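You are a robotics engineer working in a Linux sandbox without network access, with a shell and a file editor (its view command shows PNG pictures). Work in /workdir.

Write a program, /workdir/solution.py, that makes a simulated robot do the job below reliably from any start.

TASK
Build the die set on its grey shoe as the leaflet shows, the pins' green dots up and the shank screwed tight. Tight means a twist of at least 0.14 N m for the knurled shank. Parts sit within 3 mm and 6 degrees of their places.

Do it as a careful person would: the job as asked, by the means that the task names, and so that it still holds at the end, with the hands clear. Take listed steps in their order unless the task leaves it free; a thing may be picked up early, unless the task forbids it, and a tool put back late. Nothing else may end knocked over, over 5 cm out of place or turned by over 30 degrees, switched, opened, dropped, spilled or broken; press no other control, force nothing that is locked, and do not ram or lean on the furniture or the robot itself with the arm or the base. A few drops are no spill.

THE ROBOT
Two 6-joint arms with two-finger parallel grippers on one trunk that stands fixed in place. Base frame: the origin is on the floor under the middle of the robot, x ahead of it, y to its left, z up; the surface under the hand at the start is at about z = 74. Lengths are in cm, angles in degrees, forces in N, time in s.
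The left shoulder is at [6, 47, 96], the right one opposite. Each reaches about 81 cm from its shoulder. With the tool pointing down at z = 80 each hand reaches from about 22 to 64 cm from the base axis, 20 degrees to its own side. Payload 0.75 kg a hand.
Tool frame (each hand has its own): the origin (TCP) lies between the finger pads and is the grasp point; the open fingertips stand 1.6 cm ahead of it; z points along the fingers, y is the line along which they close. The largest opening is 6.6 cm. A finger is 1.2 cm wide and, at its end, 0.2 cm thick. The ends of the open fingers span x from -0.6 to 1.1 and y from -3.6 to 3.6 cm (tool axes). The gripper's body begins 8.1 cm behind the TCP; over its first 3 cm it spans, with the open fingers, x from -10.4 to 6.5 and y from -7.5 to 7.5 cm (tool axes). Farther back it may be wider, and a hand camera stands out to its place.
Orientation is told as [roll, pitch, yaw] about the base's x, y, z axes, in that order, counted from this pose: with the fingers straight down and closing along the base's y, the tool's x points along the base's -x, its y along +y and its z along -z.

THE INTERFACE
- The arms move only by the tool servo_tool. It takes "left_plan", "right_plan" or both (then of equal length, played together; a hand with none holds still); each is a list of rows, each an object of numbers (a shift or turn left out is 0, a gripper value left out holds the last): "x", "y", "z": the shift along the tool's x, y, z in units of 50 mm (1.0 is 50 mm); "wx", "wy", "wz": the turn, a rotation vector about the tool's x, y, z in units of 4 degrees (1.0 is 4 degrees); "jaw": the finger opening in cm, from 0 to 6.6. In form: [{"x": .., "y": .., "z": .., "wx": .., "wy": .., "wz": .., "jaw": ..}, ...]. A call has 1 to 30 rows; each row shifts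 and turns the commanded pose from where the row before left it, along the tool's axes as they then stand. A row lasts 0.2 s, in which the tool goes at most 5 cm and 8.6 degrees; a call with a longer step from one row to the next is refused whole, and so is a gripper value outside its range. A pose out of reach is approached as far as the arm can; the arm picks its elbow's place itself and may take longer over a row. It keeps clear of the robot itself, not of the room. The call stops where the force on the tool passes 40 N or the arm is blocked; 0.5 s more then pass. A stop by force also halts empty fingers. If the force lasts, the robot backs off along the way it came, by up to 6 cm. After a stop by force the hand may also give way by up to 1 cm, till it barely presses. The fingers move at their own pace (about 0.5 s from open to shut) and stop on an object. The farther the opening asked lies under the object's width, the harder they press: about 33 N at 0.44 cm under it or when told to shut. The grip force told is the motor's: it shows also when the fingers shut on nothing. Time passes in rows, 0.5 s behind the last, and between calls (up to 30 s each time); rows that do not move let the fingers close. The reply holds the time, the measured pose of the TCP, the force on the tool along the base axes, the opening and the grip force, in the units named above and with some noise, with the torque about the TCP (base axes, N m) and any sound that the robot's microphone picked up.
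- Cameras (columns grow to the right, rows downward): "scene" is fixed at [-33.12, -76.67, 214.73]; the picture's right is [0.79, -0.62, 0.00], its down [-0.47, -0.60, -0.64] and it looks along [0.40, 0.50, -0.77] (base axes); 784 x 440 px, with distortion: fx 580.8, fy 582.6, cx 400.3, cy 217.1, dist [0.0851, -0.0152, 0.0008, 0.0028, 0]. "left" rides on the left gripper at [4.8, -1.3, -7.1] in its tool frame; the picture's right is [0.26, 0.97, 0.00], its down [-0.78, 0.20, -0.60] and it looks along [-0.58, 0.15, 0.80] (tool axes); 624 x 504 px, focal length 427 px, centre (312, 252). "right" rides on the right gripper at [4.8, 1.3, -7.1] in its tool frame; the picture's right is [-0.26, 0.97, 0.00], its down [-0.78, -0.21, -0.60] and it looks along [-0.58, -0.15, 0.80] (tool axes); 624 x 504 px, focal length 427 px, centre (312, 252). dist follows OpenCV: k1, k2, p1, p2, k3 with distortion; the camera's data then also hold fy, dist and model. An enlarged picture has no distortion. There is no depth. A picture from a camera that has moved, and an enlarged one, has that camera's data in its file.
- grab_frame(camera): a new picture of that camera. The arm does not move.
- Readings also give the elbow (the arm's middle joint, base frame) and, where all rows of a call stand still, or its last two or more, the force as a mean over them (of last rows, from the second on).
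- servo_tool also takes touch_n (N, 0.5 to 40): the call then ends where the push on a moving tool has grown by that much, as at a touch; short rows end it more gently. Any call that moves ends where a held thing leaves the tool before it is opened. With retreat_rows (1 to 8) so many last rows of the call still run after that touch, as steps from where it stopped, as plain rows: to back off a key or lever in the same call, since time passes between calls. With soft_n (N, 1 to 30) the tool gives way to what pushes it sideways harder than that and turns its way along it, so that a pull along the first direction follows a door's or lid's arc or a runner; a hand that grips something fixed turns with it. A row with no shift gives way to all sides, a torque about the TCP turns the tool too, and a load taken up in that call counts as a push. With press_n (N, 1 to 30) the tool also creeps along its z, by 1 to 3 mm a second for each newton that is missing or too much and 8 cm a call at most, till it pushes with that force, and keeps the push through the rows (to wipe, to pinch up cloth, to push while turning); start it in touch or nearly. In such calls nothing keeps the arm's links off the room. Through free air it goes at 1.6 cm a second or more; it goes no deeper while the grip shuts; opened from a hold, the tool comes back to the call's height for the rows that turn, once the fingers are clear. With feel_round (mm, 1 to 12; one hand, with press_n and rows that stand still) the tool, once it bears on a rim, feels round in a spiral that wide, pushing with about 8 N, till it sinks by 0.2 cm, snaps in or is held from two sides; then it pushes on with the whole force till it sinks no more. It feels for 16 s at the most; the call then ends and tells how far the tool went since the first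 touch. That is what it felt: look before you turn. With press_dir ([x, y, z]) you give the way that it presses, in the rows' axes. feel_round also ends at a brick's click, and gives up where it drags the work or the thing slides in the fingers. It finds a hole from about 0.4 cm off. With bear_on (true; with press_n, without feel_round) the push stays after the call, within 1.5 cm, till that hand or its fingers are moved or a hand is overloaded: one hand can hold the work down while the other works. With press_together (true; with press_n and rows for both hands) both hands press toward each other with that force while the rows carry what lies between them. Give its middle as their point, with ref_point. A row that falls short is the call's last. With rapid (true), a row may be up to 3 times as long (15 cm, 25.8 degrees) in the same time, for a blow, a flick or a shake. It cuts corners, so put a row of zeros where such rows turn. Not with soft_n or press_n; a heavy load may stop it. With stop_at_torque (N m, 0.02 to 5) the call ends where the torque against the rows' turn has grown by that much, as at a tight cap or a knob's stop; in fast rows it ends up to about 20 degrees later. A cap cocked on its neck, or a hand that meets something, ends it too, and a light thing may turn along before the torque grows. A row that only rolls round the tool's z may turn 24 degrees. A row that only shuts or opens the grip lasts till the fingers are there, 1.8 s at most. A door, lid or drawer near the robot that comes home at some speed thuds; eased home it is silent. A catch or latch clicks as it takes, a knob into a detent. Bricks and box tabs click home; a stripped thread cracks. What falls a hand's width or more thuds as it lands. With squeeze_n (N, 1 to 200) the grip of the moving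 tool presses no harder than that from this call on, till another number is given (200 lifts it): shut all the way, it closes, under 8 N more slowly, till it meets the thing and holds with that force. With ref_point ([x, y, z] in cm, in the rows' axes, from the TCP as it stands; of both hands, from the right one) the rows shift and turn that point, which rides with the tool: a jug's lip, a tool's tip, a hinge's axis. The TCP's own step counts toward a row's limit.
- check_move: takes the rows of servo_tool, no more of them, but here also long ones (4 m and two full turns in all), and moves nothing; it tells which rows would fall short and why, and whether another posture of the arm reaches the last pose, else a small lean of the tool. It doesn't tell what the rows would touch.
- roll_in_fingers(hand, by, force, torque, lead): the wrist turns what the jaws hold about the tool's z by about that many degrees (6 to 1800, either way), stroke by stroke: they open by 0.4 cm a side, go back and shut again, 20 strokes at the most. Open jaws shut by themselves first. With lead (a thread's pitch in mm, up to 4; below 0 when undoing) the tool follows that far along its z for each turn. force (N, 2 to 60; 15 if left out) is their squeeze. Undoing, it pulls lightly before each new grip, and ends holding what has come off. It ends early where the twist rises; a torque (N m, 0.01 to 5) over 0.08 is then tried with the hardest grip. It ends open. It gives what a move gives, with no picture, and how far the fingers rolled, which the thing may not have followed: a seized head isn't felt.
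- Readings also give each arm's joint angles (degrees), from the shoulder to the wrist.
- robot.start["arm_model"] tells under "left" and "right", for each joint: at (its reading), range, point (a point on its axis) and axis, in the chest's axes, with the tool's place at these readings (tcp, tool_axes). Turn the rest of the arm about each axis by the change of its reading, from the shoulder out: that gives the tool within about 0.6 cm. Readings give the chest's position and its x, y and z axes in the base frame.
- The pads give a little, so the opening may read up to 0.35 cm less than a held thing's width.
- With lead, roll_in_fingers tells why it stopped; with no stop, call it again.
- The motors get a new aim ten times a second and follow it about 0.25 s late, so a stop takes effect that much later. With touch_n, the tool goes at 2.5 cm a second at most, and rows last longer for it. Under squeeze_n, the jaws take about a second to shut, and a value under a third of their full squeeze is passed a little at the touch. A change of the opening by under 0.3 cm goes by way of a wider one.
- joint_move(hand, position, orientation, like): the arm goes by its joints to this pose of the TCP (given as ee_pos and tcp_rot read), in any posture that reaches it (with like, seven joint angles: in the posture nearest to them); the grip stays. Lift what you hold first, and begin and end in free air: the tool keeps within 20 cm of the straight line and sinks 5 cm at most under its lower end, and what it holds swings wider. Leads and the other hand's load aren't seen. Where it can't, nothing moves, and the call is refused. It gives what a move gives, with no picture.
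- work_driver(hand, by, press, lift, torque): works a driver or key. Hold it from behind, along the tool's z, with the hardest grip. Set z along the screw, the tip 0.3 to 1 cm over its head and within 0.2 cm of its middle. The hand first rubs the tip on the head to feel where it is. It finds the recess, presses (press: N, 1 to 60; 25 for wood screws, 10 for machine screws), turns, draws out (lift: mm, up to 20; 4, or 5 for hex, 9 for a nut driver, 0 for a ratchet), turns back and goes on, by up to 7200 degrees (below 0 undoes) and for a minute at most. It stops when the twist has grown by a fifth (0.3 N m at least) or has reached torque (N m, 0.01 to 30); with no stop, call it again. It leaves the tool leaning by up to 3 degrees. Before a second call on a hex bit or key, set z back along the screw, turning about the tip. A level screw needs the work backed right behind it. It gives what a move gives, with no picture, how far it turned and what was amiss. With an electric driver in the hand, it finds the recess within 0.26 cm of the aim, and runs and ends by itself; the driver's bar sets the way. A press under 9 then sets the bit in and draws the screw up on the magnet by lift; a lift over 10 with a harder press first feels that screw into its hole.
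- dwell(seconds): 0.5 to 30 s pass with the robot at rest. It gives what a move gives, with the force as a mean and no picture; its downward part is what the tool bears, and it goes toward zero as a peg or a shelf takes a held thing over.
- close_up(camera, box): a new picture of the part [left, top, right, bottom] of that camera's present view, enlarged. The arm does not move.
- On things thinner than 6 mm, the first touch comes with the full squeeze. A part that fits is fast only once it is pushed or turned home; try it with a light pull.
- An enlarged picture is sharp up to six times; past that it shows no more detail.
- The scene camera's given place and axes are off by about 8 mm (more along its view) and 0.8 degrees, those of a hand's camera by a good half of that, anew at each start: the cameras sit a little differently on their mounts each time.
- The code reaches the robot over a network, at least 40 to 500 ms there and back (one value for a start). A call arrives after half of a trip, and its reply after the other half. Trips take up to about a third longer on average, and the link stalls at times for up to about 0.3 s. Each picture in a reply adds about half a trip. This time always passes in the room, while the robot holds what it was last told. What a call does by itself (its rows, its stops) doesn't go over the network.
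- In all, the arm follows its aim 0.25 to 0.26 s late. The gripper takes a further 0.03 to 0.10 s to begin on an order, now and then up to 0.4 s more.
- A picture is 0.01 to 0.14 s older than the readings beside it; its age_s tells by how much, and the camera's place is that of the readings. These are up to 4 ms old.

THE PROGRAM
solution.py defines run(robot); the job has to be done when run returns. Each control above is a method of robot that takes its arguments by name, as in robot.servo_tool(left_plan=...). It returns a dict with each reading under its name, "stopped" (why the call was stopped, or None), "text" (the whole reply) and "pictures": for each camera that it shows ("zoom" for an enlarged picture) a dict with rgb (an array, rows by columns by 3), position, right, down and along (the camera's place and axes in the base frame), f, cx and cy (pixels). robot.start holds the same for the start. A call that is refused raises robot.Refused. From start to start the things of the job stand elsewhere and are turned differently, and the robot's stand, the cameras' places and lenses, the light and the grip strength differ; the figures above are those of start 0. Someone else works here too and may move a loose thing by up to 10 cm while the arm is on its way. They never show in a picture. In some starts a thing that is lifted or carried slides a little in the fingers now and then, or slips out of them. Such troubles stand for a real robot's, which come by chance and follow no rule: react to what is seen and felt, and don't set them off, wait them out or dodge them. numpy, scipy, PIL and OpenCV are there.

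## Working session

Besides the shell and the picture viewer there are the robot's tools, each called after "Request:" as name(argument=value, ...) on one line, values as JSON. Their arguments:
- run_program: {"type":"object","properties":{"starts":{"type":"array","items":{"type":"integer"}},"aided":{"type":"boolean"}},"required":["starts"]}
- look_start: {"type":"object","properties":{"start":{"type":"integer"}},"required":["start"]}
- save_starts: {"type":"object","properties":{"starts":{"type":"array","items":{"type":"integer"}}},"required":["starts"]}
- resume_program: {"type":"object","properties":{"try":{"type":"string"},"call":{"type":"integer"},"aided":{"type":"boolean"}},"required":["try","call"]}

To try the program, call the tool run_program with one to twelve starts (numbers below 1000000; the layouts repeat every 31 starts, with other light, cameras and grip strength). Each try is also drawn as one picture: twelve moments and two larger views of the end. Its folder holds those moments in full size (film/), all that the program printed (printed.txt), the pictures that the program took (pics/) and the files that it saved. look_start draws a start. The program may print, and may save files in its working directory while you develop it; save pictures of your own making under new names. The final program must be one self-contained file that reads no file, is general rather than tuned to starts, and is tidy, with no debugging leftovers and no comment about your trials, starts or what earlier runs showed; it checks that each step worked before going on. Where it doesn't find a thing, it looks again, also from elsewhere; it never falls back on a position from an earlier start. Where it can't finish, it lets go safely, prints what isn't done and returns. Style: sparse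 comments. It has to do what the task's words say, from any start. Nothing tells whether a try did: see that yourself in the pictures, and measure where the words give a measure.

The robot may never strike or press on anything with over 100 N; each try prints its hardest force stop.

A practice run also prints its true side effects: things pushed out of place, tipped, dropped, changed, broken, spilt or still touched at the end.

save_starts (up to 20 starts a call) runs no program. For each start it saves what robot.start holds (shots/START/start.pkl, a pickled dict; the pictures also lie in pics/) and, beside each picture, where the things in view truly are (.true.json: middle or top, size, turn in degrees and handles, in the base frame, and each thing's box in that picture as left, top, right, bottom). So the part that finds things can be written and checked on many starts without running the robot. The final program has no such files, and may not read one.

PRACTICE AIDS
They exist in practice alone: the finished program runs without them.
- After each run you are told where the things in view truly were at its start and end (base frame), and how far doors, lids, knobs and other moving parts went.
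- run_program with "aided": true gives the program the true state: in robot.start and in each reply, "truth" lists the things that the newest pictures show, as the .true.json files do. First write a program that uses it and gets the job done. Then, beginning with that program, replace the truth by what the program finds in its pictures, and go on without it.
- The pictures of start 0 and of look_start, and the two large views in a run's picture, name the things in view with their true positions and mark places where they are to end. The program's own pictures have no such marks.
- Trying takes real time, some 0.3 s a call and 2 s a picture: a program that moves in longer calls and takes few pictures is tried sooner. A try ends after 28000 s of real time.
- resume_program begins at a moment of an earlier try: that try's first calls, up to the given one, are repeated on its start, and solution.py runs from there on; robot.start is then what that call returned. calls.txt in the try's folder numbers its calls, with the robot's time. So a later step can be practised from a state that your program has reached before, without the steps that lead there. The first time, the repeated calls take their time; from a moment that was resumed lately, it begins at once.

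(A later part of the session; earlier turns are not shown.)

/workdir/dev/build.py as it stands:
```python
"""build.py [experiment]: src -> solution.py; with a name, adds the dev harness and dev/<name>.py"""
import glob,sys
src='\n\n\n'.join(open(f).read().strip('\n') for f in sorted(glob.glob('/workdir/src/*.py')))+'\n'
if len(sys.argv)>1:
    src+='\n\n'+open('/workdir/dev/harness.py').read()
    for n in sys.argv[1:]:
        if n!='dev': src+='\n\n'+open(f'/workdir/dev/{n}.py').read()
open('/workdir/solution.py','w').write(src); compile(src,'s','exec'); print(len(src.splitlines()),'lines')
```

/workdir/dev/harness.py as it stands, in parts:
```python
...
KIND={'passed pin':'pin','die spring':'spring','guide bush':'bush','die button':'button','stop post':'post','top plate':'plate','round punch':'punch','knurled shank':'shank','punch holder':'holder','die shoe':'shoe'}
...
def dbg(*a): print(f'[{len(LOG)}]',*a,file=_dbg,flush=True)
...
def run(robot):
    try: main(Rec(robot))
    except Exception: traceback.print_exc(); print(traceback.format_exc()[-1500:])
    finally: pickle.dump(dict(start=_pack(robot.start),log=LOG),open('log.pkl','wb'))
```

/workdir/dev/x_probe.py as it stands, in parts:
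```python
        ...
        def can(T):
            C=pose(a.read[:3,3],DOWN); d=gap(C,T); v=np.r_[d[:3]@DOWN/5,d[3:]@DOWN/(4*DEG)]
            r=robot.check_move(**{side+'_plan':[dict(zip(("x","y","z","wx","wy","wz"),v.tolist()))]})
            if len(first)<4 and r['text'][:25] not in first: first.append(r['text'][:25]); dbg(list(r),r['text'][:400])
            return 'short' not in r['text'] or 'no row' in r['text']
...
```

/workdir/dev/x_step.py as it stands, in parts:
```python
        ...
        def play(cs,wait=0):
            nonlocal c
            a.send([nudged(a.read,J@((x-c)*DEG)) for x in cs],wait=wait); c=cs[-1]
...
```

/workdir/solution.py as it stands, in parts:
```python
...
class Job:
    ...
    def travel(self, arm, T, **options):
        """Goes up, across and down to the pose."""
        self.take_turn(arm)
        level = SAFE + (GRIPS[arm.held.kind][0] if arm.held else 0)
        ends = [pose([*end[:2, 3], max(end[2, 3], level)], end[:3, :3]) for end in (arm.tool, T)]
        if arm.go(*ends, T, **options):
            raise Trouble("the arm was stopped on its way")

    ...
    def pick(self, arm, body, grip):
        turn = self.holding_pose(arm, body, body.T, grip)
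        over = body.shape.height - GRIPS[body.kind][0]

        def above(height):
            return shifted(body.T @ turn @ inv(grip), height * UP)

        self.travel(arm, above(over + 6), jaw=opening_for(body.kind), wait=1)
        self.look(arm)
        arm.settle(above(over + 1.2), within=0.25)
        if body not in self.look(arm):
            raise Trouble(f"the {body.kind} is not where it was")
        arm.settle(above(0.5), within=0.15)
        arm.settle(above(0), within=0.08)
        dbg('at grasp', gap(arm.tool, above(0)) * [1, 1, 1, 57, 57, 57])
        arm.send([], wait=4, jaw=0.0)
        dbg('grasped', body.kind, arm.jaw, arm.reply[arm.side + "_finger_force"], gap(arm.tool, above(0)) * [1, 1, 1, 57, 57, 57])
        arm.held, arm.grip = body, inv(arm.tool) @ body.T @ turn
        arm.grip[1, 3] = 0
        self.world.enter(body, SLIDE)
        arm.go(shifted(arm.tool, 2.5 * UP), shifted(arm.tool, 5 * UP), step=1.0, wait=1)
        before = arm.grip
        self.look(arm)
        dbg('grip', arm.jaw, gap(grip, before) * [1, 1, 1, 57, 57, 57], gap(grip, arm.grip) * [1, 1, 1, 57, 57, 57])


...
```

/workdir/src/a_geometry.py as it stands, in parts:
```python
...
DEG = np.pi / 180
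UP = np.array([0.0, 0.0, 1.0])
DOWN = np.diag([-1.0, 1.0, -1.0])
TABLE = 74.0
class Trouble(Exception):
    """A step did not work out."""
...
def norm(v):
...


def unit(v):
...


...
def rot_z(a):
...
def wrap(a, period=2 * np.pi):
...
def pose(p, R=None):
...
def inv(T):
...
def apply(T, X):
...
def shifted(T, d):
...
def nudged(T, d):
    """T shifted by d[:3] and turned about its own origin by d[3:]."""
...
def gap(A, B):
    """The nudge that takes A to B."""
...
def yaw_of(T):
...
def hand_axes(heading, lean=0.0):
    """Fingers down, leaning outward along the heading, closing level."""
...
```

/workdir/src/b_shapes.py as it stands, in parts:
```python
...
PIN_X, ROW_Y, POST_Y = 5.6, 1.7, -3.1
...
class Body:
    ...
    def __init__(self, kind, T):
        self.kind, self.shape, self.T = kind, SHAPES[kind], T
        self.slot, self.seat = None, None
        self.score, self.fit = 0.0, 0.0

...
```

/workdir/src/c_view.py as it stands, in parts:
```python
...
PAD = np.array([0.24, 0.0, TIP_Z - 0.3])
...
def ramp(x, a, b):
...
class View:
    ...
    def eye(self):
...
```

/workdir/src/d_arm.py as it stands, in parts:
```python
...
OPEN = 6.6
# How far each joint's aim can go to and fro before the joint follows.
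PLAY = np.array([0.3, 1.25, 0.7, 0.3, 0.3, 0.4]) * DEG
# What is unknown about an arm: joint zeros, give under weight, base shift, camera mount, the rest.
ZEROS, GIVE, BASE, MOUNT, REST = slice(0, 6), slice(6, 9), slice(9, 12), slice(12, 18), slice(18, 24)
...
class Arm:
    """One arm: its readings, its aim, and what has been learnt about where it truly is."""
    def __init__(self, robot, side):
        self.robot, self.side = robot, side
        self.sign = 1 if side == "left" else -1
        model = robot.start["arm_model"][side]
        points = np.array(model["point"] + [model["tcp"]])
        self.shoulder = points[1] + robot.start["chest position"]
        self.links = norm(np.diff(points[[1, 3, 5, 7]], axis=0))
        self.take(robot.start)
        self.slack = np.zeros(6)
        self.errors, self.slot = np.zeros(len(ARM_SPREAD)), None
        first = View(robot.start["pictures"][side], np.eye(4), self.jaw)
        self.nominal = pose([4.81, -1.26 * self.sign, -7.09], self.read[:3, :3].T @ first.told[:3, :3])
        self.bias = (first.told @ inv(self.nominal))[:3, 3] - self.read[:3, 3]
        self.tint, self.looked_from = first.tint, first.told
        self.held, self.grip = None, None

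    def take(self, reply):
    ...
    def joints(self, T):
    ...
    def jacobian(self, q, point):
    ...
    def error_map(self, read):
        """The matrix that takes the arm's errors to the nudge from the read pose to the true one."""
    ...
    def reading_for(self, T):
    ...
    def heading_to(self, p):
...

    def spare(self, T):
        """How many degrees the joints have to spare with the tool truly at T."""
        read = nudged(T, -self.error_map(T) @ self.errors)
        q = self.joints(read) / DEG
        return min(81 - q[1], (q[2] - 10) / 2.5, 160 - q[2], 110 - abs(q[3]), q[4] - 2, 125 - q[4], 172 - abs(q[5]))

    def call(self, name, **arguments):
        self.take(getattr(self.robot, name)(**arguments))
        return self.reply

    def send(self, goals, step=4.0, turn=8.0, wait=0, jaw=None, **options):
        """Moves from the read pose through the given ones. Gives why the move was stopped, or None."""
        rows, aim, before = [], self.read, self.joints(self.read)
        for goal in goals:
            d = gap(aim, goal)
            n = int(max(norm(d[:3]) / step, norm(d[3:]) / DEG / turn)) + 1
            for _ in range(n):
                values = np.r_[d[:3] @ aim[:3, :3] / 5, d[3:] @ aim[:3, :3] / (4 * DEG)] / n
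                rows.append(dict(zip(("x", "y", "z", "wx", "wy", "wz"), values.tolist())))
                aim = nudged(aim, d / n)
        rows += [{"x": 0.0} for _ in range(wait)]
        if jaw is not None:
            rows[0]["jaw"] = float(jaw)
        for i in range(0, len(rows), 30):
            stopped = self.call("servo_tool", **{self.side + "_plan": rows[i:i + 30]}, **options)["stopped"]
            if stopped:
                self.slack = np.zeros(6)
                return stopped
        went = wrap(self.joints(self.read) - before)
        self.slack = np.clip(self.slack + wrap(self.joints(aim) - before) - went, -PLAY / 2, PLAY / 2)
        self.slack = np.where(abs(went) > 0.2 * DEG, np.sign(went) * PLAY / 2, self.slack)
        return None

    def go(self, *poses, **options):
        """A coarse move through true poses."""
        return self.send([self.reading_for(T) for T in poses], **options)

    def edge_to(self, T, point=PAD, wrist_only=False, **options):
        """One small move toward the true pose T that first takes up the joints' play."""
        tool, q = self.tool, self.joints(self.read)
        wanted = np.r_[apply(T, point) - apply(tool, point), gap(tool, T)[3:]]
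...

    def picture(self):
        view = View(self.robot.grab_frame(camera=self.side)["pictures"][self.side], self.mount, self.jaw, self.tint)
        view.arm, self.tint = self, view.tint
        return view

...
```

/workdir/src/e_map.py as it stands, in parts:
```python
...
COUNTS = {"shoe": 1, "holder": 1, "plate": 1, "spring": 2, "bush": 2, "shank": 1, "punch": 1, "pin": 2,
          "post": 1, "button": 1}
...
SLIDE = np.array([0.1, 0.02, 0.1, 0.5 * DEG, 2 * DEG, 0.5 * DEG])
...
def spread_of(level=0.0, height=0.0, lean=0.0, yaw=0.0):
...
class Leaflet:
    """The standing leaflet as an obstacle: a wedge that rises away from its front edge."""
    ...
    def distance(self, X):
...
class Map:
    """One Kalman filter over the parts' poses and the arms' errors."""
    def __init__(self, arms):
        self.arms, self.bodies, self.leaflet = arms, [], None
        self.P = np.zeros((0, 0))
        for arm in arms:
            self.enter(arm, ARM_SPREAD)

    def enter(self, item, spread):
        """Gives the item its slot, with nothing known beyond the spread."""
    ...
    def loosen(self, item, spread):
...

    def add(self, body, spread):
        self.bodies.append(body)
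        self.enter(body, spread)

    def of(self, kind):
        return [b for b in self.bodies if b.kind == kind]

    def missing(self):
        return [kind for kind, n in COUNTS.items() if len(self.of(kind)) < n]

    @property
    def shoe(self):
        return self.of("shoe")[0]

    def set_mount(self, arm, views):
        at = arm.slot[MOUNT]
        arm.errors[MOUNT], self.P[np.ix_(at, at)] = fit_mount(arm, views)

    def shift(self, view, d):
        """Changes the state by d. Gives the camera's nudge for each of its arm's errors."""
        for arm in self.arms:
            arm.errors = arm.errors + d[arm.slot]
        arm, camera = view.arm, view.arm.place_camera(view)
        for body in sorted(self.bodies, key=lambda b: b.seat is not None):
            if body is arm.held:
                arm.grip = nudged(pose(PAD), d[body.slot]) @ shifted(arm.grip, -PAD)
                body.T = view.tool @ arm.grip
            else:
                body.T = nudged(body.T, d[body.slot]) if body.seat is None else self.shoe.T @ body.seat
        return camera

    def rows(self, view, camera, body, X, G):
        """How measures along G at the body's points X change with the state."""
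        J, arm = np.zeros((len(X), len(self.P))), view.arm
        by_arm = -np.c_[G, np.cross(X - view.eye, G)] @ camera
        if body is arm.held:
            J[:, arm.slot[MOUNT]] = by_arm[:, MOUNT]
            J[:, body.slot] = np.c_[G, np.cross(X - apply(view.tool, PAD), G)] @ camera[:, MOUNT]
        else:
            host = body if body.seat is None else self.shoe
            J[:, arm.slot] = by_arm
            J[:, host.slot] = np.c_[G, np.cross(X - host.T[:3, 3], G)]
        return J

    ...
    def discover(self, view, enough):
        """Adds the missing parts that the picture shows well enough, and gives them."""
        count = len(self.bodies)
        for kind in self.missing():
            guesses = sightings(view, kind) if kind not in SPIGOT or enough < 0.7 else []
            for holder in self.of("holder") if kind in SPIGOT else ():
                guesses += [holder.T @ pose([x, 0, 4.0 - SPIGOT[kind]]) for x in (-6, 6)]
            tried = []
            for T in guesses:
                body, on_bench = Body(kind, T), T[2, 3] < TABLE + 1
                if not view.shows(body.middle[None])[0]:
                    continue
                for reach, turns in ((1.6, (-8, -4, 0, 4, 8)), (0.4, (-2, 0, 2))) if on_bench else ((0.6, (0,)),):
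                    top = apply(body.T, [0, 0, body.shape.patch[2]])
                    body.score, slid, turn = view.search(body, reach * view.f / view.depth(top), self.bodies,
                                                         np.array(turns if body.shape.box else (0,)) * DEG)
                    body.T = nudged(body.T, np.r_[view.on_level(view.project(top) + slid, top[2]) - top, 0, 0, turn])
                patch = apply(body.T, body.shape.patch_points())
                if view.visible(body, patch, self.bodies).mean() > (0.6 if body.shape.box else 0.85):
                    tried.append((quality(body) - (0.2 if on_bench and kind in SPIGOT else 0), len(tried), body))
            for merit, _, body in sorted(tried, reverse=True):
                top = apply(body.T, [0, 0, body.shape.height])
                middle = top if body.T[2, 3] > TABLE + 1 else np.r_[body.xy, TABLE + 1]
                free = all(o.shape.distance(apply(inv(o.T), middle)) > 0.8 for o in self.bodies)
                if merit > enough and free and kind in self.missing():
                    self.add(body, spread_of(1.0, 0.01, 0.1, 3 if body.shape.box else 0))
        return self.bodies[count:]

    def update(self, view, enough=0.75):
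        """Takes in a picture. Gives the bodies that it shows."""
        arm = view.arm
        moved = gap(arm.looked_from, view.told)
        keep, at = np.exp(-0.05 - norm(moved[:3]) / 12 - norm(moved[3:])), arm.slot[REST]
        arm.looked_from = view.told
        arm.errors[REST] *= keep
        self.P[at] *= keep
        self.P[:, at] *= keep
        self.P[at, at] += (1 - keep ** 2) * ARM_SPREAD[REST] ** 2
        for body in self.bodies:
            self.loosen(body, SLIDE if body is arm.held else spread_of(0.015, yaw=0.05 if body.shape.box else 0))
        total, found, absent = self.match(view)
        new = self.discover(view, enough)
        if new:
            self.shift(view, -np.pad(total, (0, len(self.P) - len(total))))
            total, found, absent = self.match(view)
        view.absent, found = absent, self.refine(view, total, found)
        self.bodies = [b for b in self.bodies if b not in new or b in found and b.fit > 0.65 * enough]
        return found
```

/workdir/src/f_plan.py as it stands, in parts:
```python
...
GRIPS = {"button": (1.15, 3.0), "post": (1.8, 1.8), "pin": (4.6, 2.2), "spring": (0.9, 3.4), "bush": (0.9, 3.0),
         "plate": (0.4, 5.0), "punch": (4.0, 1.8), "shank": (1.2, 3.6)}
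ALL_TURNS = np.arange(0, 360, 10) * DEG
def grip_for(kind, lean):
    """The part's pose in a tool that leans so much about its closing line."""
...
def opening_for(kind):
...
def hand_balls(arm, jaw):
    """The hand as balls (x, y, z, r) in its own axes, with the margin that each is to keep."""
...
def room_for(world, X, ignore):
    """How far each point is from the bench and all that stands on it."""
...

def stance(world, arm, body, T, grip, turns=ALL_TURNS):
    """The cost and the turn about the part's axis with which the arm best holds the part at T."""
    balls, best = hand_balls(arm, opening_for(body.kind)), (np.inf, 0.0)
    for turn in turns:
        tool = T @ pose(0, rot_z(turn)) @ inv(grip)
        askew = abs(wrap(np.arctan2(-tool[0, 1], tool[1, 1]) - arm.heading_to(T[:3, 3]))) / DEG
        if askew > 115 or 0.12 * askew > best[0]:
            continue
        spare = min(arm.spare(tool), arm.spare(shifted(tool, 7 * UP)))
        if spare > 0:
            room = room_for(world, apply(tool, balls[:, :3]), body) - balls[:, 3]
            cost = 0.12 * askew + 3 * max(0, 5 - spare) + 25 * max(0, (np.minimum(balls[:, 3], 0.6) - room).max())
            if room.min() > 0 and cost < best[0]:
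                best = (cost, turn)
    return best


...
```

```bash
cd /workdir && cat > dev/ed.py <<'EOF'
def sub(path,a,b,n=1):
    path='/workdir/'+path; s=open(path).read(); assert s.count(a)>=1,(path,a); open(path,'w').write(s.replace(a,b) if n==0 else s.replace(a,b,n))
def between(path,a,b,new):
    path='/workdir/'+path; s=open(path).read(); i=s.index(a); j=s.index(b,i) if b else len(s); open(path,'w').write(s[:i]+new+s[j:])
EOF
cd dev && python3 - <<'EOF'
from ed import *
p='src/d_arm.py'
sub(p,'''PLAY = np.array([0.3, 1.25, 0.7, 0.3, 0.3, 0.4]) * DEG
''','''PLAY = np.array([0.3, 1.4, 0.7, 0.35, 0.35, 0.4]) * DEG
# How far each joint gives, in radians per N cm.
SOFTNESS = DEG / np.array([150, 240, 210, 20, 38, 12])
# Points of the hand that the robot keeps away from its own stand.
KNUCKLES = np.array([(x, y, -8.7) for x in (-1.0, 1.4) for y in (-4.3, 4.3)])
''')
between(p,'    def spare(','    def picture(','''    def spare(self, T):
        """About how many degrees the joints have to spare with the tool truly at T."""
        read = nudged(T, -self.error_map(T) @ self.errors)
        q = self.joints(read) / DEG
        stand = (apply(read, KNUCKLES) @ [1, 0, 0.45]).min() - 59.0 - self.wary
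        return min(81 - q[1], (q[2] - 10) / 2.5, 160 - q[2], 110 - abs(q[3]), q[4] - 2, 125 - q[4], 172 - abs(q[5]),
                   4 * stand)

    def within_reach(self, T):
        """The pose drawn toward the shoulder as far as a stretched arm needs."""
        wrist = apply(T, [0, 0, -self.links[2]]) - self.shoulder
        limit = np.sqrt(max((self.links[:2].sum() - 1.5) ** 2 - wrist[2] ** 2, 400))
        return shifted(T, unit(wrist * [1, 1, 0]) * min(0, limit - norm(wrist[:2])))

    def call(self, name, **arguments):
        self.take(getattr(self.robot, name)(**arguments))
        return self.reply

    def send(self, goals, step=4.0, turn=8.0, wait=0, jaw=None, touching=False, **options):
        """Moves from the read pose through the given ones. Gives why the move was stopped, or None."""
        rows, aim, before = [], self.read, self.joints(self.read)
        for goal in goals:
            d = gap(aim, goal)
            n = int(max(norm(d[:3]) / step, norm(d[3:]) / DEG / turn)) + 1
            for _ in range(n):
                values = np.r_[d[:3] @ aim[:3, :3] / 5, d[3:] @ aim[:3, :3] / (4 * DEG)] / n
                rows.append(dict(zip(("x", "y", "z", "wx", "wy", "wz"), values.tolist())))
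                aim = nudged(aim, d / n)
        rows += [{"x": 0.0} for _ in range(wait)]
        if jaw is not None:
            rows[0]["jaw"] = float(jaw)
        for i in range(0, len(rows), 30):
            stopped = self.call("servo_tool", **{self.side + "_plan": rows[i:i + 30]}, **options)["stopped"]
            if stopped:
                self.lead = np.zeros(6)
                return stopped
        went = wrap(self.joints(self.read) - before)
        self.lead = self.lead + wrap(self.joints(aim) - before) - went
        if not touching:
            self.lead = np.where(abs(went) > 0.25 * DEG, np.sign(went), np.clip(2 * self.lead / PLAY, -1, 1)) * PLAY / 2
        return None

    def go(self, *poses, **options):
        """A coarse move through true poses."""
        return self.send([self.reading_for(T) for T in poses], **options)

    def edge_to(self, T, point=PAD, wrist_only=False, push=0.0, stir=0.0, **options):
        """One small move toward the true pose T that allows for the joints' play.

        It leaves the tool's point pushing down with so many newtons, after stirring it round by so many cm.
        """
        tool, q = self.tool, self.joints(self.read)
        wanted = np.r_[apply(T, point) - apply(tool, point), gap(tool, T)[3:]]
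        J = self.jacobian(q, apply(self.read, point))
        weight = np.array([1, 1, 0, 0.1, 0.1, 3] if wrist_only else [1, 1, 1, 10, 10, 10])
        A = J * weight[:, None] * ([0, 0, 0, 1, 1, 1] if wrist_only else 1)
        dq = np.linalg.solve(A.T @ A + 0.3 * np.eye(6), A.T @ (weight * wanted)) - push * J[2] * SOFTNESS
        moving = ramp(abs(dq), 0.04 * DEG, 0.16 * DEG)
        idle = np.clip(self.lead, -PLAY / 2, PLAY / 2)
        take_up = idle + 0.8 * moving * (np.sign(dq) * PLAY / 2 - idle) - self.lead
        first, last = (nudged(self.read, self.jacobian(q, self.read[:3, 3]) @ d) for d in (take_up, take_up + dq))
        goals = [first] if abs(dq).max() > DEG and not push else []
        if stir:
            goals += [shifted(last, stir * r * np.array([np.cos(k), np.sin(k), 0]))
                      for k, r in enumerate((0.5, 1, 1, 1, 1, 1, 1, 0.8, 0.6, 0.4, 0.2))]
        return self.send(goals + [last], **{"step": 1.0, "turn": 3.0, **options})

    def settle(self, T, point=PAD, within=0.06, rise=0.15, tries=12):
        """Closes in on the true pose T till the tool's point is that near to it sideways and in height."""
        for attempt in range(tries):
            tool, ease = self.tool, 1 + 0.07 * attempt
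            miss = apply(T, point) - apply(tool, point)
            level = abs(miss[2]) < rise * ease
            square = norm(gap(tool, T)[3:]) < max(0.7, 5 * within) * DEG * ease
            if level and square and norm(miss[:2]) < within * ease:
                return True
            short = miss[2] if level else max(-rise / 2, min(0, miss[2]))
            if self.edge_to(shifted(T, -short * UP), point, level and square and norm(miss[:2]) < 0.18):
                break
        return False

''')
sub(p,'        self.slack = np.zeros(6)\n','        self.lead, self.wary = np.zeros(6), 0.0\n')

p='src/e_map.py'
sub(p,'self.arms, self.bodies, self.leaflet = arms, [], None','self.arms, self.loose, self.built, self.leaflet = arms, [], [], None')
between(p,'    def add(','    def set_mount(','''    def add(self, body, spread):
        self.loose.append(body)
        self.enter(body, spread)

    def forget(self, body):
        keep = np.setdiff1d(np.arange(len(self.P)), body.slot)
        self.P = self.P[np.ix_(keep, keep)]
        self.loose.remove(body)
        for item in self.loose:
            item.slot = np.searchsorted(keep, item.slot)
        body.slot = None

    def build_in(self, body, seat):
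        self.forget(body)
        body.seat, body.T = seat, self.shoe.T @ seat
        self.built.append(body)

    @property
    def shoe(self):
        return next((b for b in self.loose if b.kind == "shoe"), None)

    @property
    def bodies(self):
        return self.loose + (self.built if self.shoe else [])

    def of(self, kind):
        return [b for b in self.loose if b.kind == kind]

    def missing(self):
        kinds = [b.kind for b in self.loose + self.built]
        return [kind for kind, n in COUNTS.items() if kinds.count(kind) < n]

''')
sub(p,'sorted(self.bodies, key=lambda b: b.seat is not None)','self.bodies')
sub(p,'count = len(self.bodies)','count = len(self.loose)')
sub(p,'return self.bodies[count:]','return self.loose[count:]')
sub(p,'''        for body in self.bodies:
            self.loosen(''','''        for body in self.loose:
            self.loosen(''')
sub(p,'''        self.bodies = [b for b in self.bodies if b not in new or b in found and b.fit > 0.65 * enough]
        return found''','''        for body in list(self.loose):
            body.misses = 0 if body in found else body.misses + (body in absent and body is not arm.held)
            if body.misses > 1 or body in new and not (body in found and body.fit > 0.65 * enough):
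                self.forget(body)
        return [b for b in found if b in self.bodies]''')
sub('src/b_shapes.py','self.score, self.fit = 0.0, 0.0','self.score, self.fit, self.misses = 0.0, 0.0, 0')

p='src/f_plan.py'
between(p,'def stance(',None,'''def hand_room(world, tool, balls, ignore=None):
    return room_for(world, apply(tool, balls[:, :3]), ignore) - balls[:, 3]


def stance(world, arm, body, T, grip):
    """The cost and the turn about the part's axis with which the arm best holds the part at T."""
    balls, best = hand_balls(arm, opening_for(body.kind)), (np.inf, None)
    for angle in (0, np.pi) if body.shape.box else ALL_TURNS:
        turn = pose(0, rot_z(angle))
        tool = T @ turn @ inv(grip)
        askew = abs(wrap(np.arctan2(-tool[0, 1], tool[1, 1]) - arm.heading_to(T[:3, 3]))) / DEG
        if askew > 115 or 0.12 * askew > best[0]:
            continue
        spare = arm.spare(tool)
        if spare > 0:
            spare = min(spare, arm.spare(shifted(tool, 6 * UP)))
            room = hand_room(world, tool, balls, body)
            cost = 0.12 * askew + 3 * max(0, 5 - spare) + 25 * max(0, (np.minimum(balls[:, 3], 0.6) - room).max())
            if spare > 0 and room.min() > 0 and cost < best[0]:
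                best = (cost, turn)
    return best


class Carry:
    """The cheapest way found for one arm to take a part from one pose to another."""

    def __init__(self, world, arm, body, source, goal, care=1.0):
        self.arm, self.goal, self.cost = arm, goal, np.inf
        for lean in sorted(range(-24, 53, 4), key=abs):
            cost = care * (abs(lean) + 0.02 * lean ** 2)
            grip = grip_for(body.kind, lean * DEG)
            for T in (source, goal):
                if cost < self.cost:
                    cost += stance(world, arm, body, T, grip)[0]
            if cost < self.cost:
                self.cost, self.grip, self.lean = cost, grip, lean


def free_spots(world, body, giver, taker):
    """Upright poses on the bare bench, the handiest for the two arms first."""
    a, b = body.shape.box[:2] if body.shape.box else (0, 0)
    outline = np.array([(x, y, 1.0) for x in np.linspace(-a, a, 9 if a else 1) for y in {-b, 0, b}])
    spots = []
    for x, y, yaw in itertools.product(range(27, 57, 2), range(-14, 36, 2), range(0, 180, 30) if a else (0,)):
        T = pose([x, y, TABLE], rot_z(yaw * DEG))
        X = apply(T, outline)
        room = min(o.shape.distance(apply(inv(o.T), X)).min() for o in world.bodies if o is not body)
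        room -= 0 if a else body.shape.radius
        if room > 1.8 and X[:, 0].min() > 24 and world.leaflet.distance(X).min() > 5:
            stretch = [max(0, norm(T[:2, 3] - arm.shoulder[:2]) - 55) for arm in (giver, taker)]
            spots.append((stretch[0] + 1.5 * stretch[1] + 2 * max(0, 4.5 - room) + 0.05 * norm(T[:2, 3] - body.xy), T))
    return [T for _, T in sorted(spots, key=lambda spot: spot[0])]


def next_carry(world, body, goal):
    """The carry to make next: to the goal itself, or to a spot from which the left hand has it easier."""
    left = world.arms[0]
    best = min((Carry(world, arm, body, body.T, goal) for arm in world.arms), key=lambda c: c.cost)
    cost, detour = best.cost, 45 if body.kind in ("post", "punch") else 22
    if cost > detour + 8:
        giver = min(world.arms, key=lambda arm: Carry(world, arm, body, body.T, body.T).cost)
        usable = 0
        for spot in free_spots(world, body, giver, left)[:60]:
            first = Carry(world, giver, body, body.T, spot, care=0.3)
            if first.cost < np.inf:
                total = detour + first.cost + Carry(world, left, body, spot, goal).cost
                usable += total < np.inf
                if total < cost:
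                    best, cost = first, total
            if usable == 6:
                break
    if cost == np.inf:
        raise Trouble(f"no hand can take the {body.kind} to its place")
    return best


def view_pose(world, arm, target, distance, slant, turn=0.0):
    """A clear pose from which the camera sees the target above the fingers, or None."""
    ray, balls = arm.nominal[:3, :3] @ unit([0, -0.2, 1]), hand_balls(arm, OPEN)
    for lean in np.arange(slant - 25, 46, 4):
        R = hand_axes(arm.heading_to(target) + turn * DEG, lean * DEG)
        T = pose(target - R @ (distance * ray + arm.nominal[:3, 3]), R)
        if arm.spare(T) > 2 and hand_room(world, T, balls, arm.held).min() > 2.5:
            return T
    return None
''')
EOF
cd .. && cat > src/g_job.py <<'EOF'
# ---------------------------------------------------------------- the job

# The leaflet's steps: the part, its seat on the shoe and the heights above it at which it has to find a way in.
STEPS = [("button", (0, ROW_Y, 1.6), (0.9,)), ("post", (0, POST_Y, 1.4), (1.1,))]
STEPS += [(kind, (x, ROW_Y, z), (entry,)) for kind, z, entry in (("pin", 0.5, 2.0), ("spring", 2.5, 5.2), ("bush", 4.7, 3.0))
          for x in (PIN_X, -PIN_X)]
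STEPS += [("plate", (0, ROW_Y, 5.2), (2.5, 1.5)), ("punch", (0, ROW_Y, 3.8), (3.7,)), ("shank", (0, ROW_Y, 7.4), (1.3,))]
SAFE = TABLE + 14.0
PARK = (27, 45, 108)
SURVEY = {"left": [(26, 42), (42, 38), (42, 14), (26, 16)], "right": [(26, -24), (42, -22), (36, -6), (24, -2)]}


class Job:
    def __init__(self, robot):
        self.robot = robot
        self.arms = [Arm(robot, "left"), Arm(robot, "right")]
        self.world = Map(self.arms)
        self.out = None

    # -------- moving and looking

    def level(self, arm):
        """A height of the tool at which it and its load pass over everything."""
        tops = [apply(b.T, [0, 0, b.shape.height])[2] for b in self.world.bodies if b is not arm.held]
        return max(tops + [TABLE + 7.7]) + 5.0 + (GRIPS[arm.held.kind][0] if arm.held else 0)

    def travel(self, arm, T, **options):
        """Goes up, across and down to about the pose T."""
        if self.out not in (None, arm):
            self.park(self.out)
        self.out = arm
        goal = arm.within_reach(arm.reading_for(T))
        for _ in range(3):
            path = [goal]
            if norm(gap(arm.read, goal)[[0, 1]]) > 2.5 or norm(gap(arm.read, goal)[3:]) > 10 * DEG:
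                high = [shifted(end, max(0, self.level(arm) - end[2, 3]) * UP) for end in (arm.read, goal)]
                path = [arm.within_reach(nudged(high[0], k * gap(*high))) for k in (0, 0.33, 0.67, 1)] + path
            if arm.send(path, wait=1, **options):
                raise Trouble("the arm was stopped on its way")
            if norm(gap(arm.read, goal)[:3]) < 3:
                return
        raise Trouble("the arm does not get there")

    def park(self, arm):
        self.out = arm
        self.travel(arm, pose(np.array(PARK) * [1, arm.sign, 1], DOWN))
        self.out = None

    def look(self, arm, **options):
        self.view = arm.picture()
        return self.world.update(self.view, **options)

    def survey(self):
        views = []
        self.park(self.arms[1])
        for arm in self.arms:
            own = []
            for xy in SURVEY[arm.side]:
                self.travel(arm, pose([*xy, 104], hand_axes(-15 * DEG * arm.sign, -15 * DEG)), jaw=OPEN)
                own.append(arm.picture())
                if len(own) == 2:
                    arm.send([], wait=3, jaw=3.5)
                    self.world.set_mount(arm, [own[-1], arm.picture()])
            for view in own:
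                self.world.update(view)
            views += own
        self.world.leaflet = Leaflet(views)

    def look_at(self, target, distance, slant, turn=0.0, **options):
        """Looks with the nearer hand that can. Gives the bodies seen."""
        def effort(arm):
            return norm(target[:2] - arm.shoulder[:2]) - (12 if arm is self.out else 0)

        holding = [arm for arm in self.arms if arm.held]
        for arm in holding or sorted(self.arms, key=effort):
            T = view_pose(self.world, arm, target, distance, slant, turn)
            if T is not None:
                self.travel(arm, T, jaw=None if arm.held else OPEN)
                return self.look(arm, **options)
        return []

    def hunt(self, kind, near):
        """Looks for a missing part, first round the place given, then all over the bench."""
        spots = sorted(itertools.product((28, 42, 56), range(-28, 50, 19)), key=lambda xy: norm(xy - near))
        for enough, slant, turn in ((0.7, 10, 0), (0.55, 30, 30)):
            for xy in [near] + spots:
                if kind not in self.world.missing():
                    return
                self.look_at(np.r_[xy, TABLE], 30, slant, turn, enough=enough)
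        if kind in self.world.missing():
            raise Trouble(f"the {kind} is not to be found")

    # -------- picking and placing

    def holding_turn(self, arm, body, T, grip):
        turn = stance(self.world, arm, body, T, grip)[1]
        if turn is None:
            raise Trouble(f"the {body.kind} cannot be held there")
        return turn

    def check_hold(self, arm):
        if arm.jaw < 0.6:
            raise Trouble(f"the {arm.held.kind} is not in the hand")

    def pick(self, arm, body, grip):
        turn = self.holding_turn(arm, body, body.T, grip)
        over = body.shape.height - GRIPS[body.kind][0]

        def above(height):
            return shifted(body.T @ turn @ inv(grip), height * UP)

        self.travel(arm, above(over + 5.5), jaw=opening_for(body.kind))
        for height, doubt in ((over + 1.2, 0.4), (0.7, 0.15)):
            self.world.loosen(body, spread_of(doubt, yaw=2 if body.shape.box else 0))
            if body not in self.look(arm):
                if body in self.world.loose:
                    self.world.forget(body)
                raise Trouble(f"the {body.kind} is not where it was")
            arm.settle(above(height), within=0.2, rise=0.35, tries=6)
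        if not arm.settle(above(0), within=0.1, rise=0.1) and norm(gap(arm.tool, above(0))[:3]) > 0.3:
            arm.wary += 0.7
            raise Trouble(f"the hand does not get to the {body.kind}")
        arm.send([], wait=3, jaw=0.0)
        if abs(arm.jaw + 0.1 - GRIPS[body.kind][1]) > 0.35:
            raise Trouble(f"the fingers did not close on the {body.kind}")
        start, arm.held = arm.tool, body
        arm.grip = inv(start) @ body.T @ turn
        arm.grip[1, 3] = 0
        self.world.enter(body, SLIDE)
        for height in (0.3, 0.7, 1.2, 1.8, 4.0) if body.T[2, 3] > TABLE + 1 else (4.0,):
            arm.edge_to(shifted(start, height * UP), arm.grip[:3, 3])
            self.check_hold(arm)
        self.look(arm)

    def put(self, arm, place, entries=()):
        """Sets the held part down at place(), threading it in at each entry's height above that."""
        body = arm.held
        turn = self.holding_turn(arm, body, place(), arm.grip)

        def at(height):
            return shifted(place() @ turn @ inv(arm.grip), height * UP)

        def height():
            return (arm.tool @ arm.grip)[2, 3] - place()[2, 3]

        def lower(floor, patience):
            stuck = 0
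            while stuck <= patience and height() > floor + 0.1:
                z = height()
                stride = 0.45 if any(-0.5 < entry - z < 0.6 for entry in entries) else 0.9
                goal = z if stuck else max(z - stride, floor - 0.15)
                stopped = arm.edge_to(at(goal), arm.grip[:3, 3], push=stuck and 1.5 + 1.2 * stuck,
                                      stir=0.3 * max(0, stuck - 1), touching=True)
                self.check_hold(arm)
                stuck = patience + 1 if stopped else 0 if z - height() > 0.15 else stuck + 1
                dbg('  lower', stuck, (inv(place()) @ arm.tool @ arm.grip)[:3, 3], (inv(place()) @ arm.tool @ arm.grip)[:2, 2] * 57, arm.force[2])
            return height() < floor + 0.25

        top = max(entries, default=0.2)
        self.travel(arm, at(top + 4))
        self.look(arm)
        for attempt in range(4):
            arm.settle(at(top + 1.2), arm.grip[:3, 3], within=0.2, rise=0.35, tries=6)
            seen = self.look(arm)
            self.check_hold(arm)
            for entry in entries or (top,):
                arm.settle(at(entry + 0.3), arm.grip[:3, 3], within=0.06 if entries else 0.3)
                dbg(' entry', (inv(place()) @ arm.tool @ arm.grip)[:3, 3], (inv(place()) @ arm.tool @ arm.grip)[:2, 2] * 57, arm.force[2])
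                if entries and not lower(entry - 0.6, 4):
                    break
            else:
                lower(0, 3 if entries else 1)
                arm.edge_to(at(height()), arm.grip[:3, 3], push=3.0, touching=True)
                dbg(' home', height(), arm.force[2])
                return self.release(arm)
        raise Trouble(f"the {body.kind} does not go in")

    def release(self, arm):
        body = arm.held
        arm.edge_to(arm.tool, touching=True)
        body.T, arm.held = arm.tool @ arm.grip, None
        self.world.enter(body, spread_of(0.7, 0.7, 2, 2 if body.shape.box else 0))
        arm.send([], wait=3, jaw=opening_for(body.kind))
        arm.edge_to(shifted(arm.tool, 4 * UP), step=1.5)

    def build(self, kind, seat, entries):
        world, seat, near = self.world, pose(seat), np.array([42.0, 10.0])
        for attempt in range(6):
            for needed in ("shoe", kind):
                if not world.of(needed):
                    self.hunt(needed, near)
            body = max(world.of(kind), key=lambda b: norm(b.middle - self.arms[0].shoulder)) if not attempt else min(
                world.of(kind), key=lambda b: norm(b.xy - near))
            near, goal = body.xy, world.shoe.T @ seat
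            carry = next_carry(world, body, goal)
            dbg('=====', kind, carry.arm.side, carry.lean, body.xy, carry.goal[:3, 3], carry.goal is goal)
            try:
                self.pick(carry.arm, body, carry.grip)
            except Trouble as trouble:
                dbg('TROUBLE', trouble)
                if carry.arm.held:
                    raise
                continue
            if carry.goal is goal:
                self.put(carry.arm, lambda: world.shoe.T @ seat, entries)
                world.build_in(body, seat)
                self.look_at(body.middle, 22, 40)
                dbg('TRUE', tru(self, body))
                return
            self.put(carry.arm, lambda: carry.goal)
            body.T = pose([*body.T[:2, 3], TABLE], rot_z(yaw_of(body.T)))
            world.enter(body, spread_of(0.7, 0.01, 0.1, 3 if body.shape.box else 0))
            self.look(carry.arm)
            dbg('TRUE', tru(self, body))
            near = body.xy
EOF
cat >> dev/harness.py <<'EOF'
def tru(job,body):
    c=[t for t in job.robot.truth or [] if KIND.get(t['name'])==body.kind]
    if not c: return 'not in truth'
    t=min(c,key=lambda t:norm(np.array(t['centre'])-body.middle)); return t['centre'],t['foot_top_z'],t['tilt'],t['yaw']
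EOF
cat > dev/x_try.py <<'EOF'
def main(robot):
    job=Job(robot); job.survey(); W=job.world; dbg('missing',W.missing())
    for st in STEPS: job.build(*st)
    arm=job.arms[0]; body=W.built[-1]
    grip=grip_for('shank',0); grip[0,3]=0
    T=body.T@job.holding_turn(arm,body,body.T,grip)@inv(grip); rel=inv(body.T)@T
    job.travel(arm,shifted(T,8*UP),jaw=5.2); job.look(arm); arm.settle(shifted(body.T@rel,4.5*UP),within=.2,rise=.4); job.look(arm)
    arm.settle(body.T@rel,within=.06)
    job.robot=None
    for a in job.arms: a.robot=None
    dbg('SAVE')
    pickle.dump(dict(errors=[a.errors for a in job.arms],bias=[a.bias for a in job.arms],shoe=W.shoe.T),open('state.pkl','wb'))
    job.robot=robot
    for a in job.arms: a.robot=robot
    for i in range(6):
        r=arm.call('roll_in_fingers',hand='left',by=360,force=15,torque=0.2,lead=1.5); dbg(list(r),[l for l in r['text'].splitlines() if not l.startswith(('left_','right_','chest'))],gap(body.T@rel,arm.tool),arm.force,arm.jaw)
        job.look(arm); dbg('TRUE',tru(job,body))
        if 'twist' in r['text']: break
    arm.edge_to(shifted(arm.tool,5*UP)); job.look_at(body.middle,24,50); dbg('TRUE',tru(job,body))
EOF
python3 dev/build.py x_try
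```

```text
1325 lines
```

Request:
run_program(starts=[47], aided=true)

```text
start 47: the program ran to its end; ended at 96 s after 58 calls; force stops 0; side effects: none; picture: runs/015_start47/film.png
truly, at the start (base frame, cm): passed pin middle [58.9, 20.1, 77.6], turned 167.0 degrees; die spring middle [29.2, 12.1, 75.1], turned -21.0 degrees; guide bush middle [22.6, 21.8, 75.0], turned -163.0 degrees; passed pin middle [28.8, 22.6, 77.6], turned 164.0 degrees; die spring middle [44.3, 34.3, 75.1], turned 129.0 degrees; guide bush middle [54.9, 34.4, 75.0], turned 172.0 degrees; die button middle [29.8, 0.5, 78.1], turned -87.0 degrees; stop post middle [30.4, -11.5, 78.6], turned -87.0 degrees; top plate middle [51.4, 17.9, 75.1], turned -77.0 degrees; round punch middle [46.6, -0.8, 76.4], turned 1.0 degrees; knurled shank middle [41.2, -12.2, 76.4], turned -64.0 degrees; punch holder middle [30.1, -5.5, 76.0], turned -87.0 degrees; die shoe middle [40.1, 15.5, 75.2], turned -90.0 degrees; leaflet middle [73.6, 11.0, 87.3], turned -92.0 degrees
truly, at the end (base frame, cm): passed pin middle [58.9, 20.1, 77.6], turned 167.0 degrees; die spring middle [29.2, 12.1, 75.1], turned -21.0 degrees; guide bush middle [22.6, 21.8, 75.0], turned -163.0 degrees; passed pin middle [28.8, 22.6, 77.6], turned 164.0 degrees; die spring middle [44.3, 34.3, 75.1], turned 129.0 degrees; guide bush middle [54.9, 34.4, 75.0], turned 172.0 degrees; die button middle [41.8, 15.5, 76.6], turned -58.0 degrees; top plate middle [51.4, 17.9, 75.1], turned -77.0 degrees; round punch middle [46.6, -0.8, 76.4], turned 1.0 degrees; knurled shank middle [41.2, -12.2, 76.4], turned -64.0 degrees; die shoe middle [40.1, 15.5, 75.2], turned -90.0 degrees; punch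 holder middle [30.0, -5.3, 76.0], turned -87.0 degrees; spool carton middle [30.6, -45.5, 75.6], turned -87.0 degrees; card box left inner wall middle [36.6, -57.6, 74.1], turned to 0.0 degrees (shut 90.0, open 0.0); leaflet middle [73.6, 11.0, 87.3], turned -92.0 degrees; card box left wall top middle [36.6, -61.0, 74.1], turned to 0.0 degrees (shut 90.0, open 0.0)
truly, parts that move: card box left inner wall turns from 90 (shut) to 0 (open) degrees: 0 at the start, 0 to 0 on the way, 0 at the end; card box left wall top turns from 90 (shut) to 0 (open) degrees: 0 at the start, 0 to 0 on the way, 0 at the end
Traceback (most recent call last):
  File "solution.py", line 1298, in run
    try: main(Rec(robot))
         ~~~~^^^^^^^^^^^^
  File "solution.py", line 1309, in main
    for st in STEPS: job.build(*st)
                     ~~~~~~~~~^^^^^
  File "solution.py", line 1250, in build
    self.look_at(body.middle, 22, 40)
    ~~~~~~~~~~~~^^^^^^^^^^^^^^^^^^^^^
  File "solution.py", line 1122, in look_at
    return self.look(arm, **options)
           ~~~~~~~~~^^^^^^^^^^^^^^^^
  File "solution.py", line 1094, in look
    return self.world.update(self.view, **options)
           ~~~~~~~~~~~~~~~~~^^^^^^^^^^^^^^^^^^^^^^
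  File "solution.py", line 1290, in _u
    t=time.time(); f=_update(s,view,*a,**k); os.makedirs('o',exist_ok=True)
                     ~~~~~~~^^^^^^^^^^^^^^^
  File "solution.py", line 910, in update
    total, found, absent = self.match(view)
                           ~~~~~~~~~~^^^^^^
  File "solution.py", line 831, in match
    spin[view.arm.slot], spin[body.slot[5]] = -camera[5], 1
                              ~~~~~~~~~^^^
TypeError: 'NoneType' object is not subscriptable
Traceback (most recent call last):
  File "solution.py", line 1298, in run
    try: main(Rec(robot))
         ~~~~^^^^^^^^^^^^
  File "solution.py", line 1309, in main
    for st in STEPS: job.build(*st)
                     ~~~~~~~~~^^^^^
  File "solution.py", line 1250, in build
    self.look_at(body.middle, 22, 40)
    ~~~~~~~~~~~~^^^^^^^^^^^^^^^^^^^^^
  File "solution.py", line 1122, in look_at
    return self.look(arm, **options)
           ~~~~~~~~~^^^^^^^^^^^^^^^^
  File "solution.py", line 1094, in look
    return self.world.update(self.view, **options)
           ~~~~~~~~~~~~~~~~~^^^^^^^^^^^^^^^^^^^^^^
  File "solution.py", line 1290, in _u
    t=time.time(); f=_update(s,view,*a,**k); os.makedirs('o',exist_ok=True)
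                     ~~~~~~~^^^^^^^^^^^^^^^
  File "solution.py", line 910, in update
    total, found, absent = self.match(view)
                           ~~~~~~~~~~^^^^^^
  File "solution.py", line 831, in match
    spin[view.arm.slot], spin[body.slot[5]] = -camera[5], 1
                              ~~~~~~~~~^^^
TypeError: 'NoneType' object is not subscriptable
```

```bash
cd /workdir && cat > dev/d <<'EOF'
#!/bin/bash
# d [run glob]: compact dbg
r=${1:-$(ls -d /workdir/runs/* | tail -1)}; [ -d "$r" ] || r=$(ls -d /workdir/runs/*$1 | tail -1)
sed 's/array//g; s/np.float64//g; s/  */ /g; s/\[ /[/g; s/ \]/]/g' $r/dbg.txt
EOF
chmod +x dev/d; dev/d | grep -v ' PIC ' | cut -c1-900
```

```text
[22] missing []
[22] ===== button left 0 [29.51 0.04] [41.53 15.03 75.6] True
[49] entry [-0.01 -0. 1.16] [0.07 -0.08] 2.6
[50] lower 0 [-0.01 -0.08 0.76] [-0.08 0.19] 2.2
[51] lower 0 [0.01 -0.06 0.32] [-0.08 0.19] 3.0
[52] lower 0 [0. -0.05 0.08] [-0.08 0.19] 7.4
[53] home 0.0670622719903804 11.4
```

```bash
cd /workdir/dev && python3 - <<'EOF'
from ed import *
p='src/e_map.py'
sub(p,'spin[body.slot[5]]','spin[self.host(body).slot[5]]')
sub(p,'host = body if body.seat is None else self.shoe','host = self.host(body)')
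sub(p,'    def of(self','''    def host(self, body):
        return body if body.seat is None else self.shoe

    def of(self''')
sub('dev/harness.py',"traceback.print_exc(); print(traceback.format_exc()[-1500:])","dbg('CRASH',traceback.format_exc()); print('CRASH',traceback.format_exc()[-300:])")
EOF
cd ..; python3 dev/build.py x_try
```

```text
1328 lines
```

Request:
run_program(starts=[47], aided=true)

```text
start 47: the program ran to its end; ended at 994 s after 477 calls; force stops 0; side effects: none; picture: runs/016_start47/film.png
truly, at the start (base frame, cm): passed pin middle [58.9, 20.1, 77.6], turned 167.0 degrees; die spring middle [29.2, 12.1, 75.1], turned -21.0 degrees; guide bush middle [22.6, 21.8, 75.0], turned -163.0 degrees; passed pin middle [28.8, 22.6, 77.6], turned 164.0 degrees; die spring middle [44.3, 34.3, 75.1], turned 129.0 degrees; guide bush middle [54.9, 34.4, 75.0], turned 172.0 degrees; die button middle [29.8, 0.5, 78.1], turned -87.0 degrees; stop post middle [30.4, -11.5, 78.6], turned -87.0 degrees; top plate middle [51.4, 17.9, 75.1], turned -77.0 degrees; round punch middle [46.6, -0.8, 76.4], turned 1.0 degrees; knurled shank middle [41.2, -12.2, 76.4], turned -64.0 degrees; punch holder middle [30.1, -5.5, 76.0], turned -87.0 degrees; die shoe middle [40.1, 15.5, 75.2], turned -90.0 degrees; leaflet middle [73.6, 11.0, 87.3], turned -92.0 degrees
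truly, at the end (base frame, cm): passed pin middle [41.8, 10.0, 78.1], turned 149.0 degrees; die spring middle [41.8, 9.9, 77.6], turned -9.0 degrees; guide bush middle [54.0, 20.3, 75.0], turned 46.0 degrees; passed pin middle [48.9, 21.5, 75.1], turned 1.0 degrees; die spring middle [42.1, 21.1, 77.6], turned 109.0 degrees; guide bush middle [41.8, 10.0, 79.8], turned 117.0 degrees; die button middle [41.8, 15.5, 76.6], turned -57.0 degrees; stop post middle [37.0, 15.5, 77.1], turned -68.0 degrees; top plate middle [44.1, 15.2, 79.8], turned -113.0 degrees; knurled shank middle [44.3, 15.6, 82.6], turned -68.0 degrees; die shoe middle [40.1, 15.5, 75.2], turned -90.0 degrees; spool carton middle [30.6, -45.5, 75.6], turned -87.0 degrees; punch holder middle [30.0, -5.3, 76.0], turned -87.0 degrees; card box left inner wall middle [36.6, -57.6, 74.1], turned to 0.0 degrees (shut 90.0, open 0.0); card box left wall top middle [36.6, -61.0, 74.1], turned to 0.0 degrees (shut 90.0, open 0.0); card box left front ear middle [26.9, -65.0, 74.1], turned to 0.0 degrees (shut 90.0, open 0.0)
truly, parts that move: card box left inner wall turns from 90 (shut) to 0 (open) degrees: 0 at the start, 0 to 0 on the way, 0 at the end; card box left back ear turns from 90 (shut) to 0 (open) degrees: 0 at the start, 0 to 0 on the way, 0 at the end; card box left outer wall turns from 90 (shut) to 0 (open) degrees: 0 at the start, 0 to 0 on the way, 0 at the end; card box left wall top turns from 90 (shut) to 0 (open) degrees: 0 at the start, 0 to 0 on the way, 0 at the end; card box left front ear turns from 90 (shut) to 0 (open) degrees: 0 at the start, 0 to 0 on the way, 0 at the end
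```

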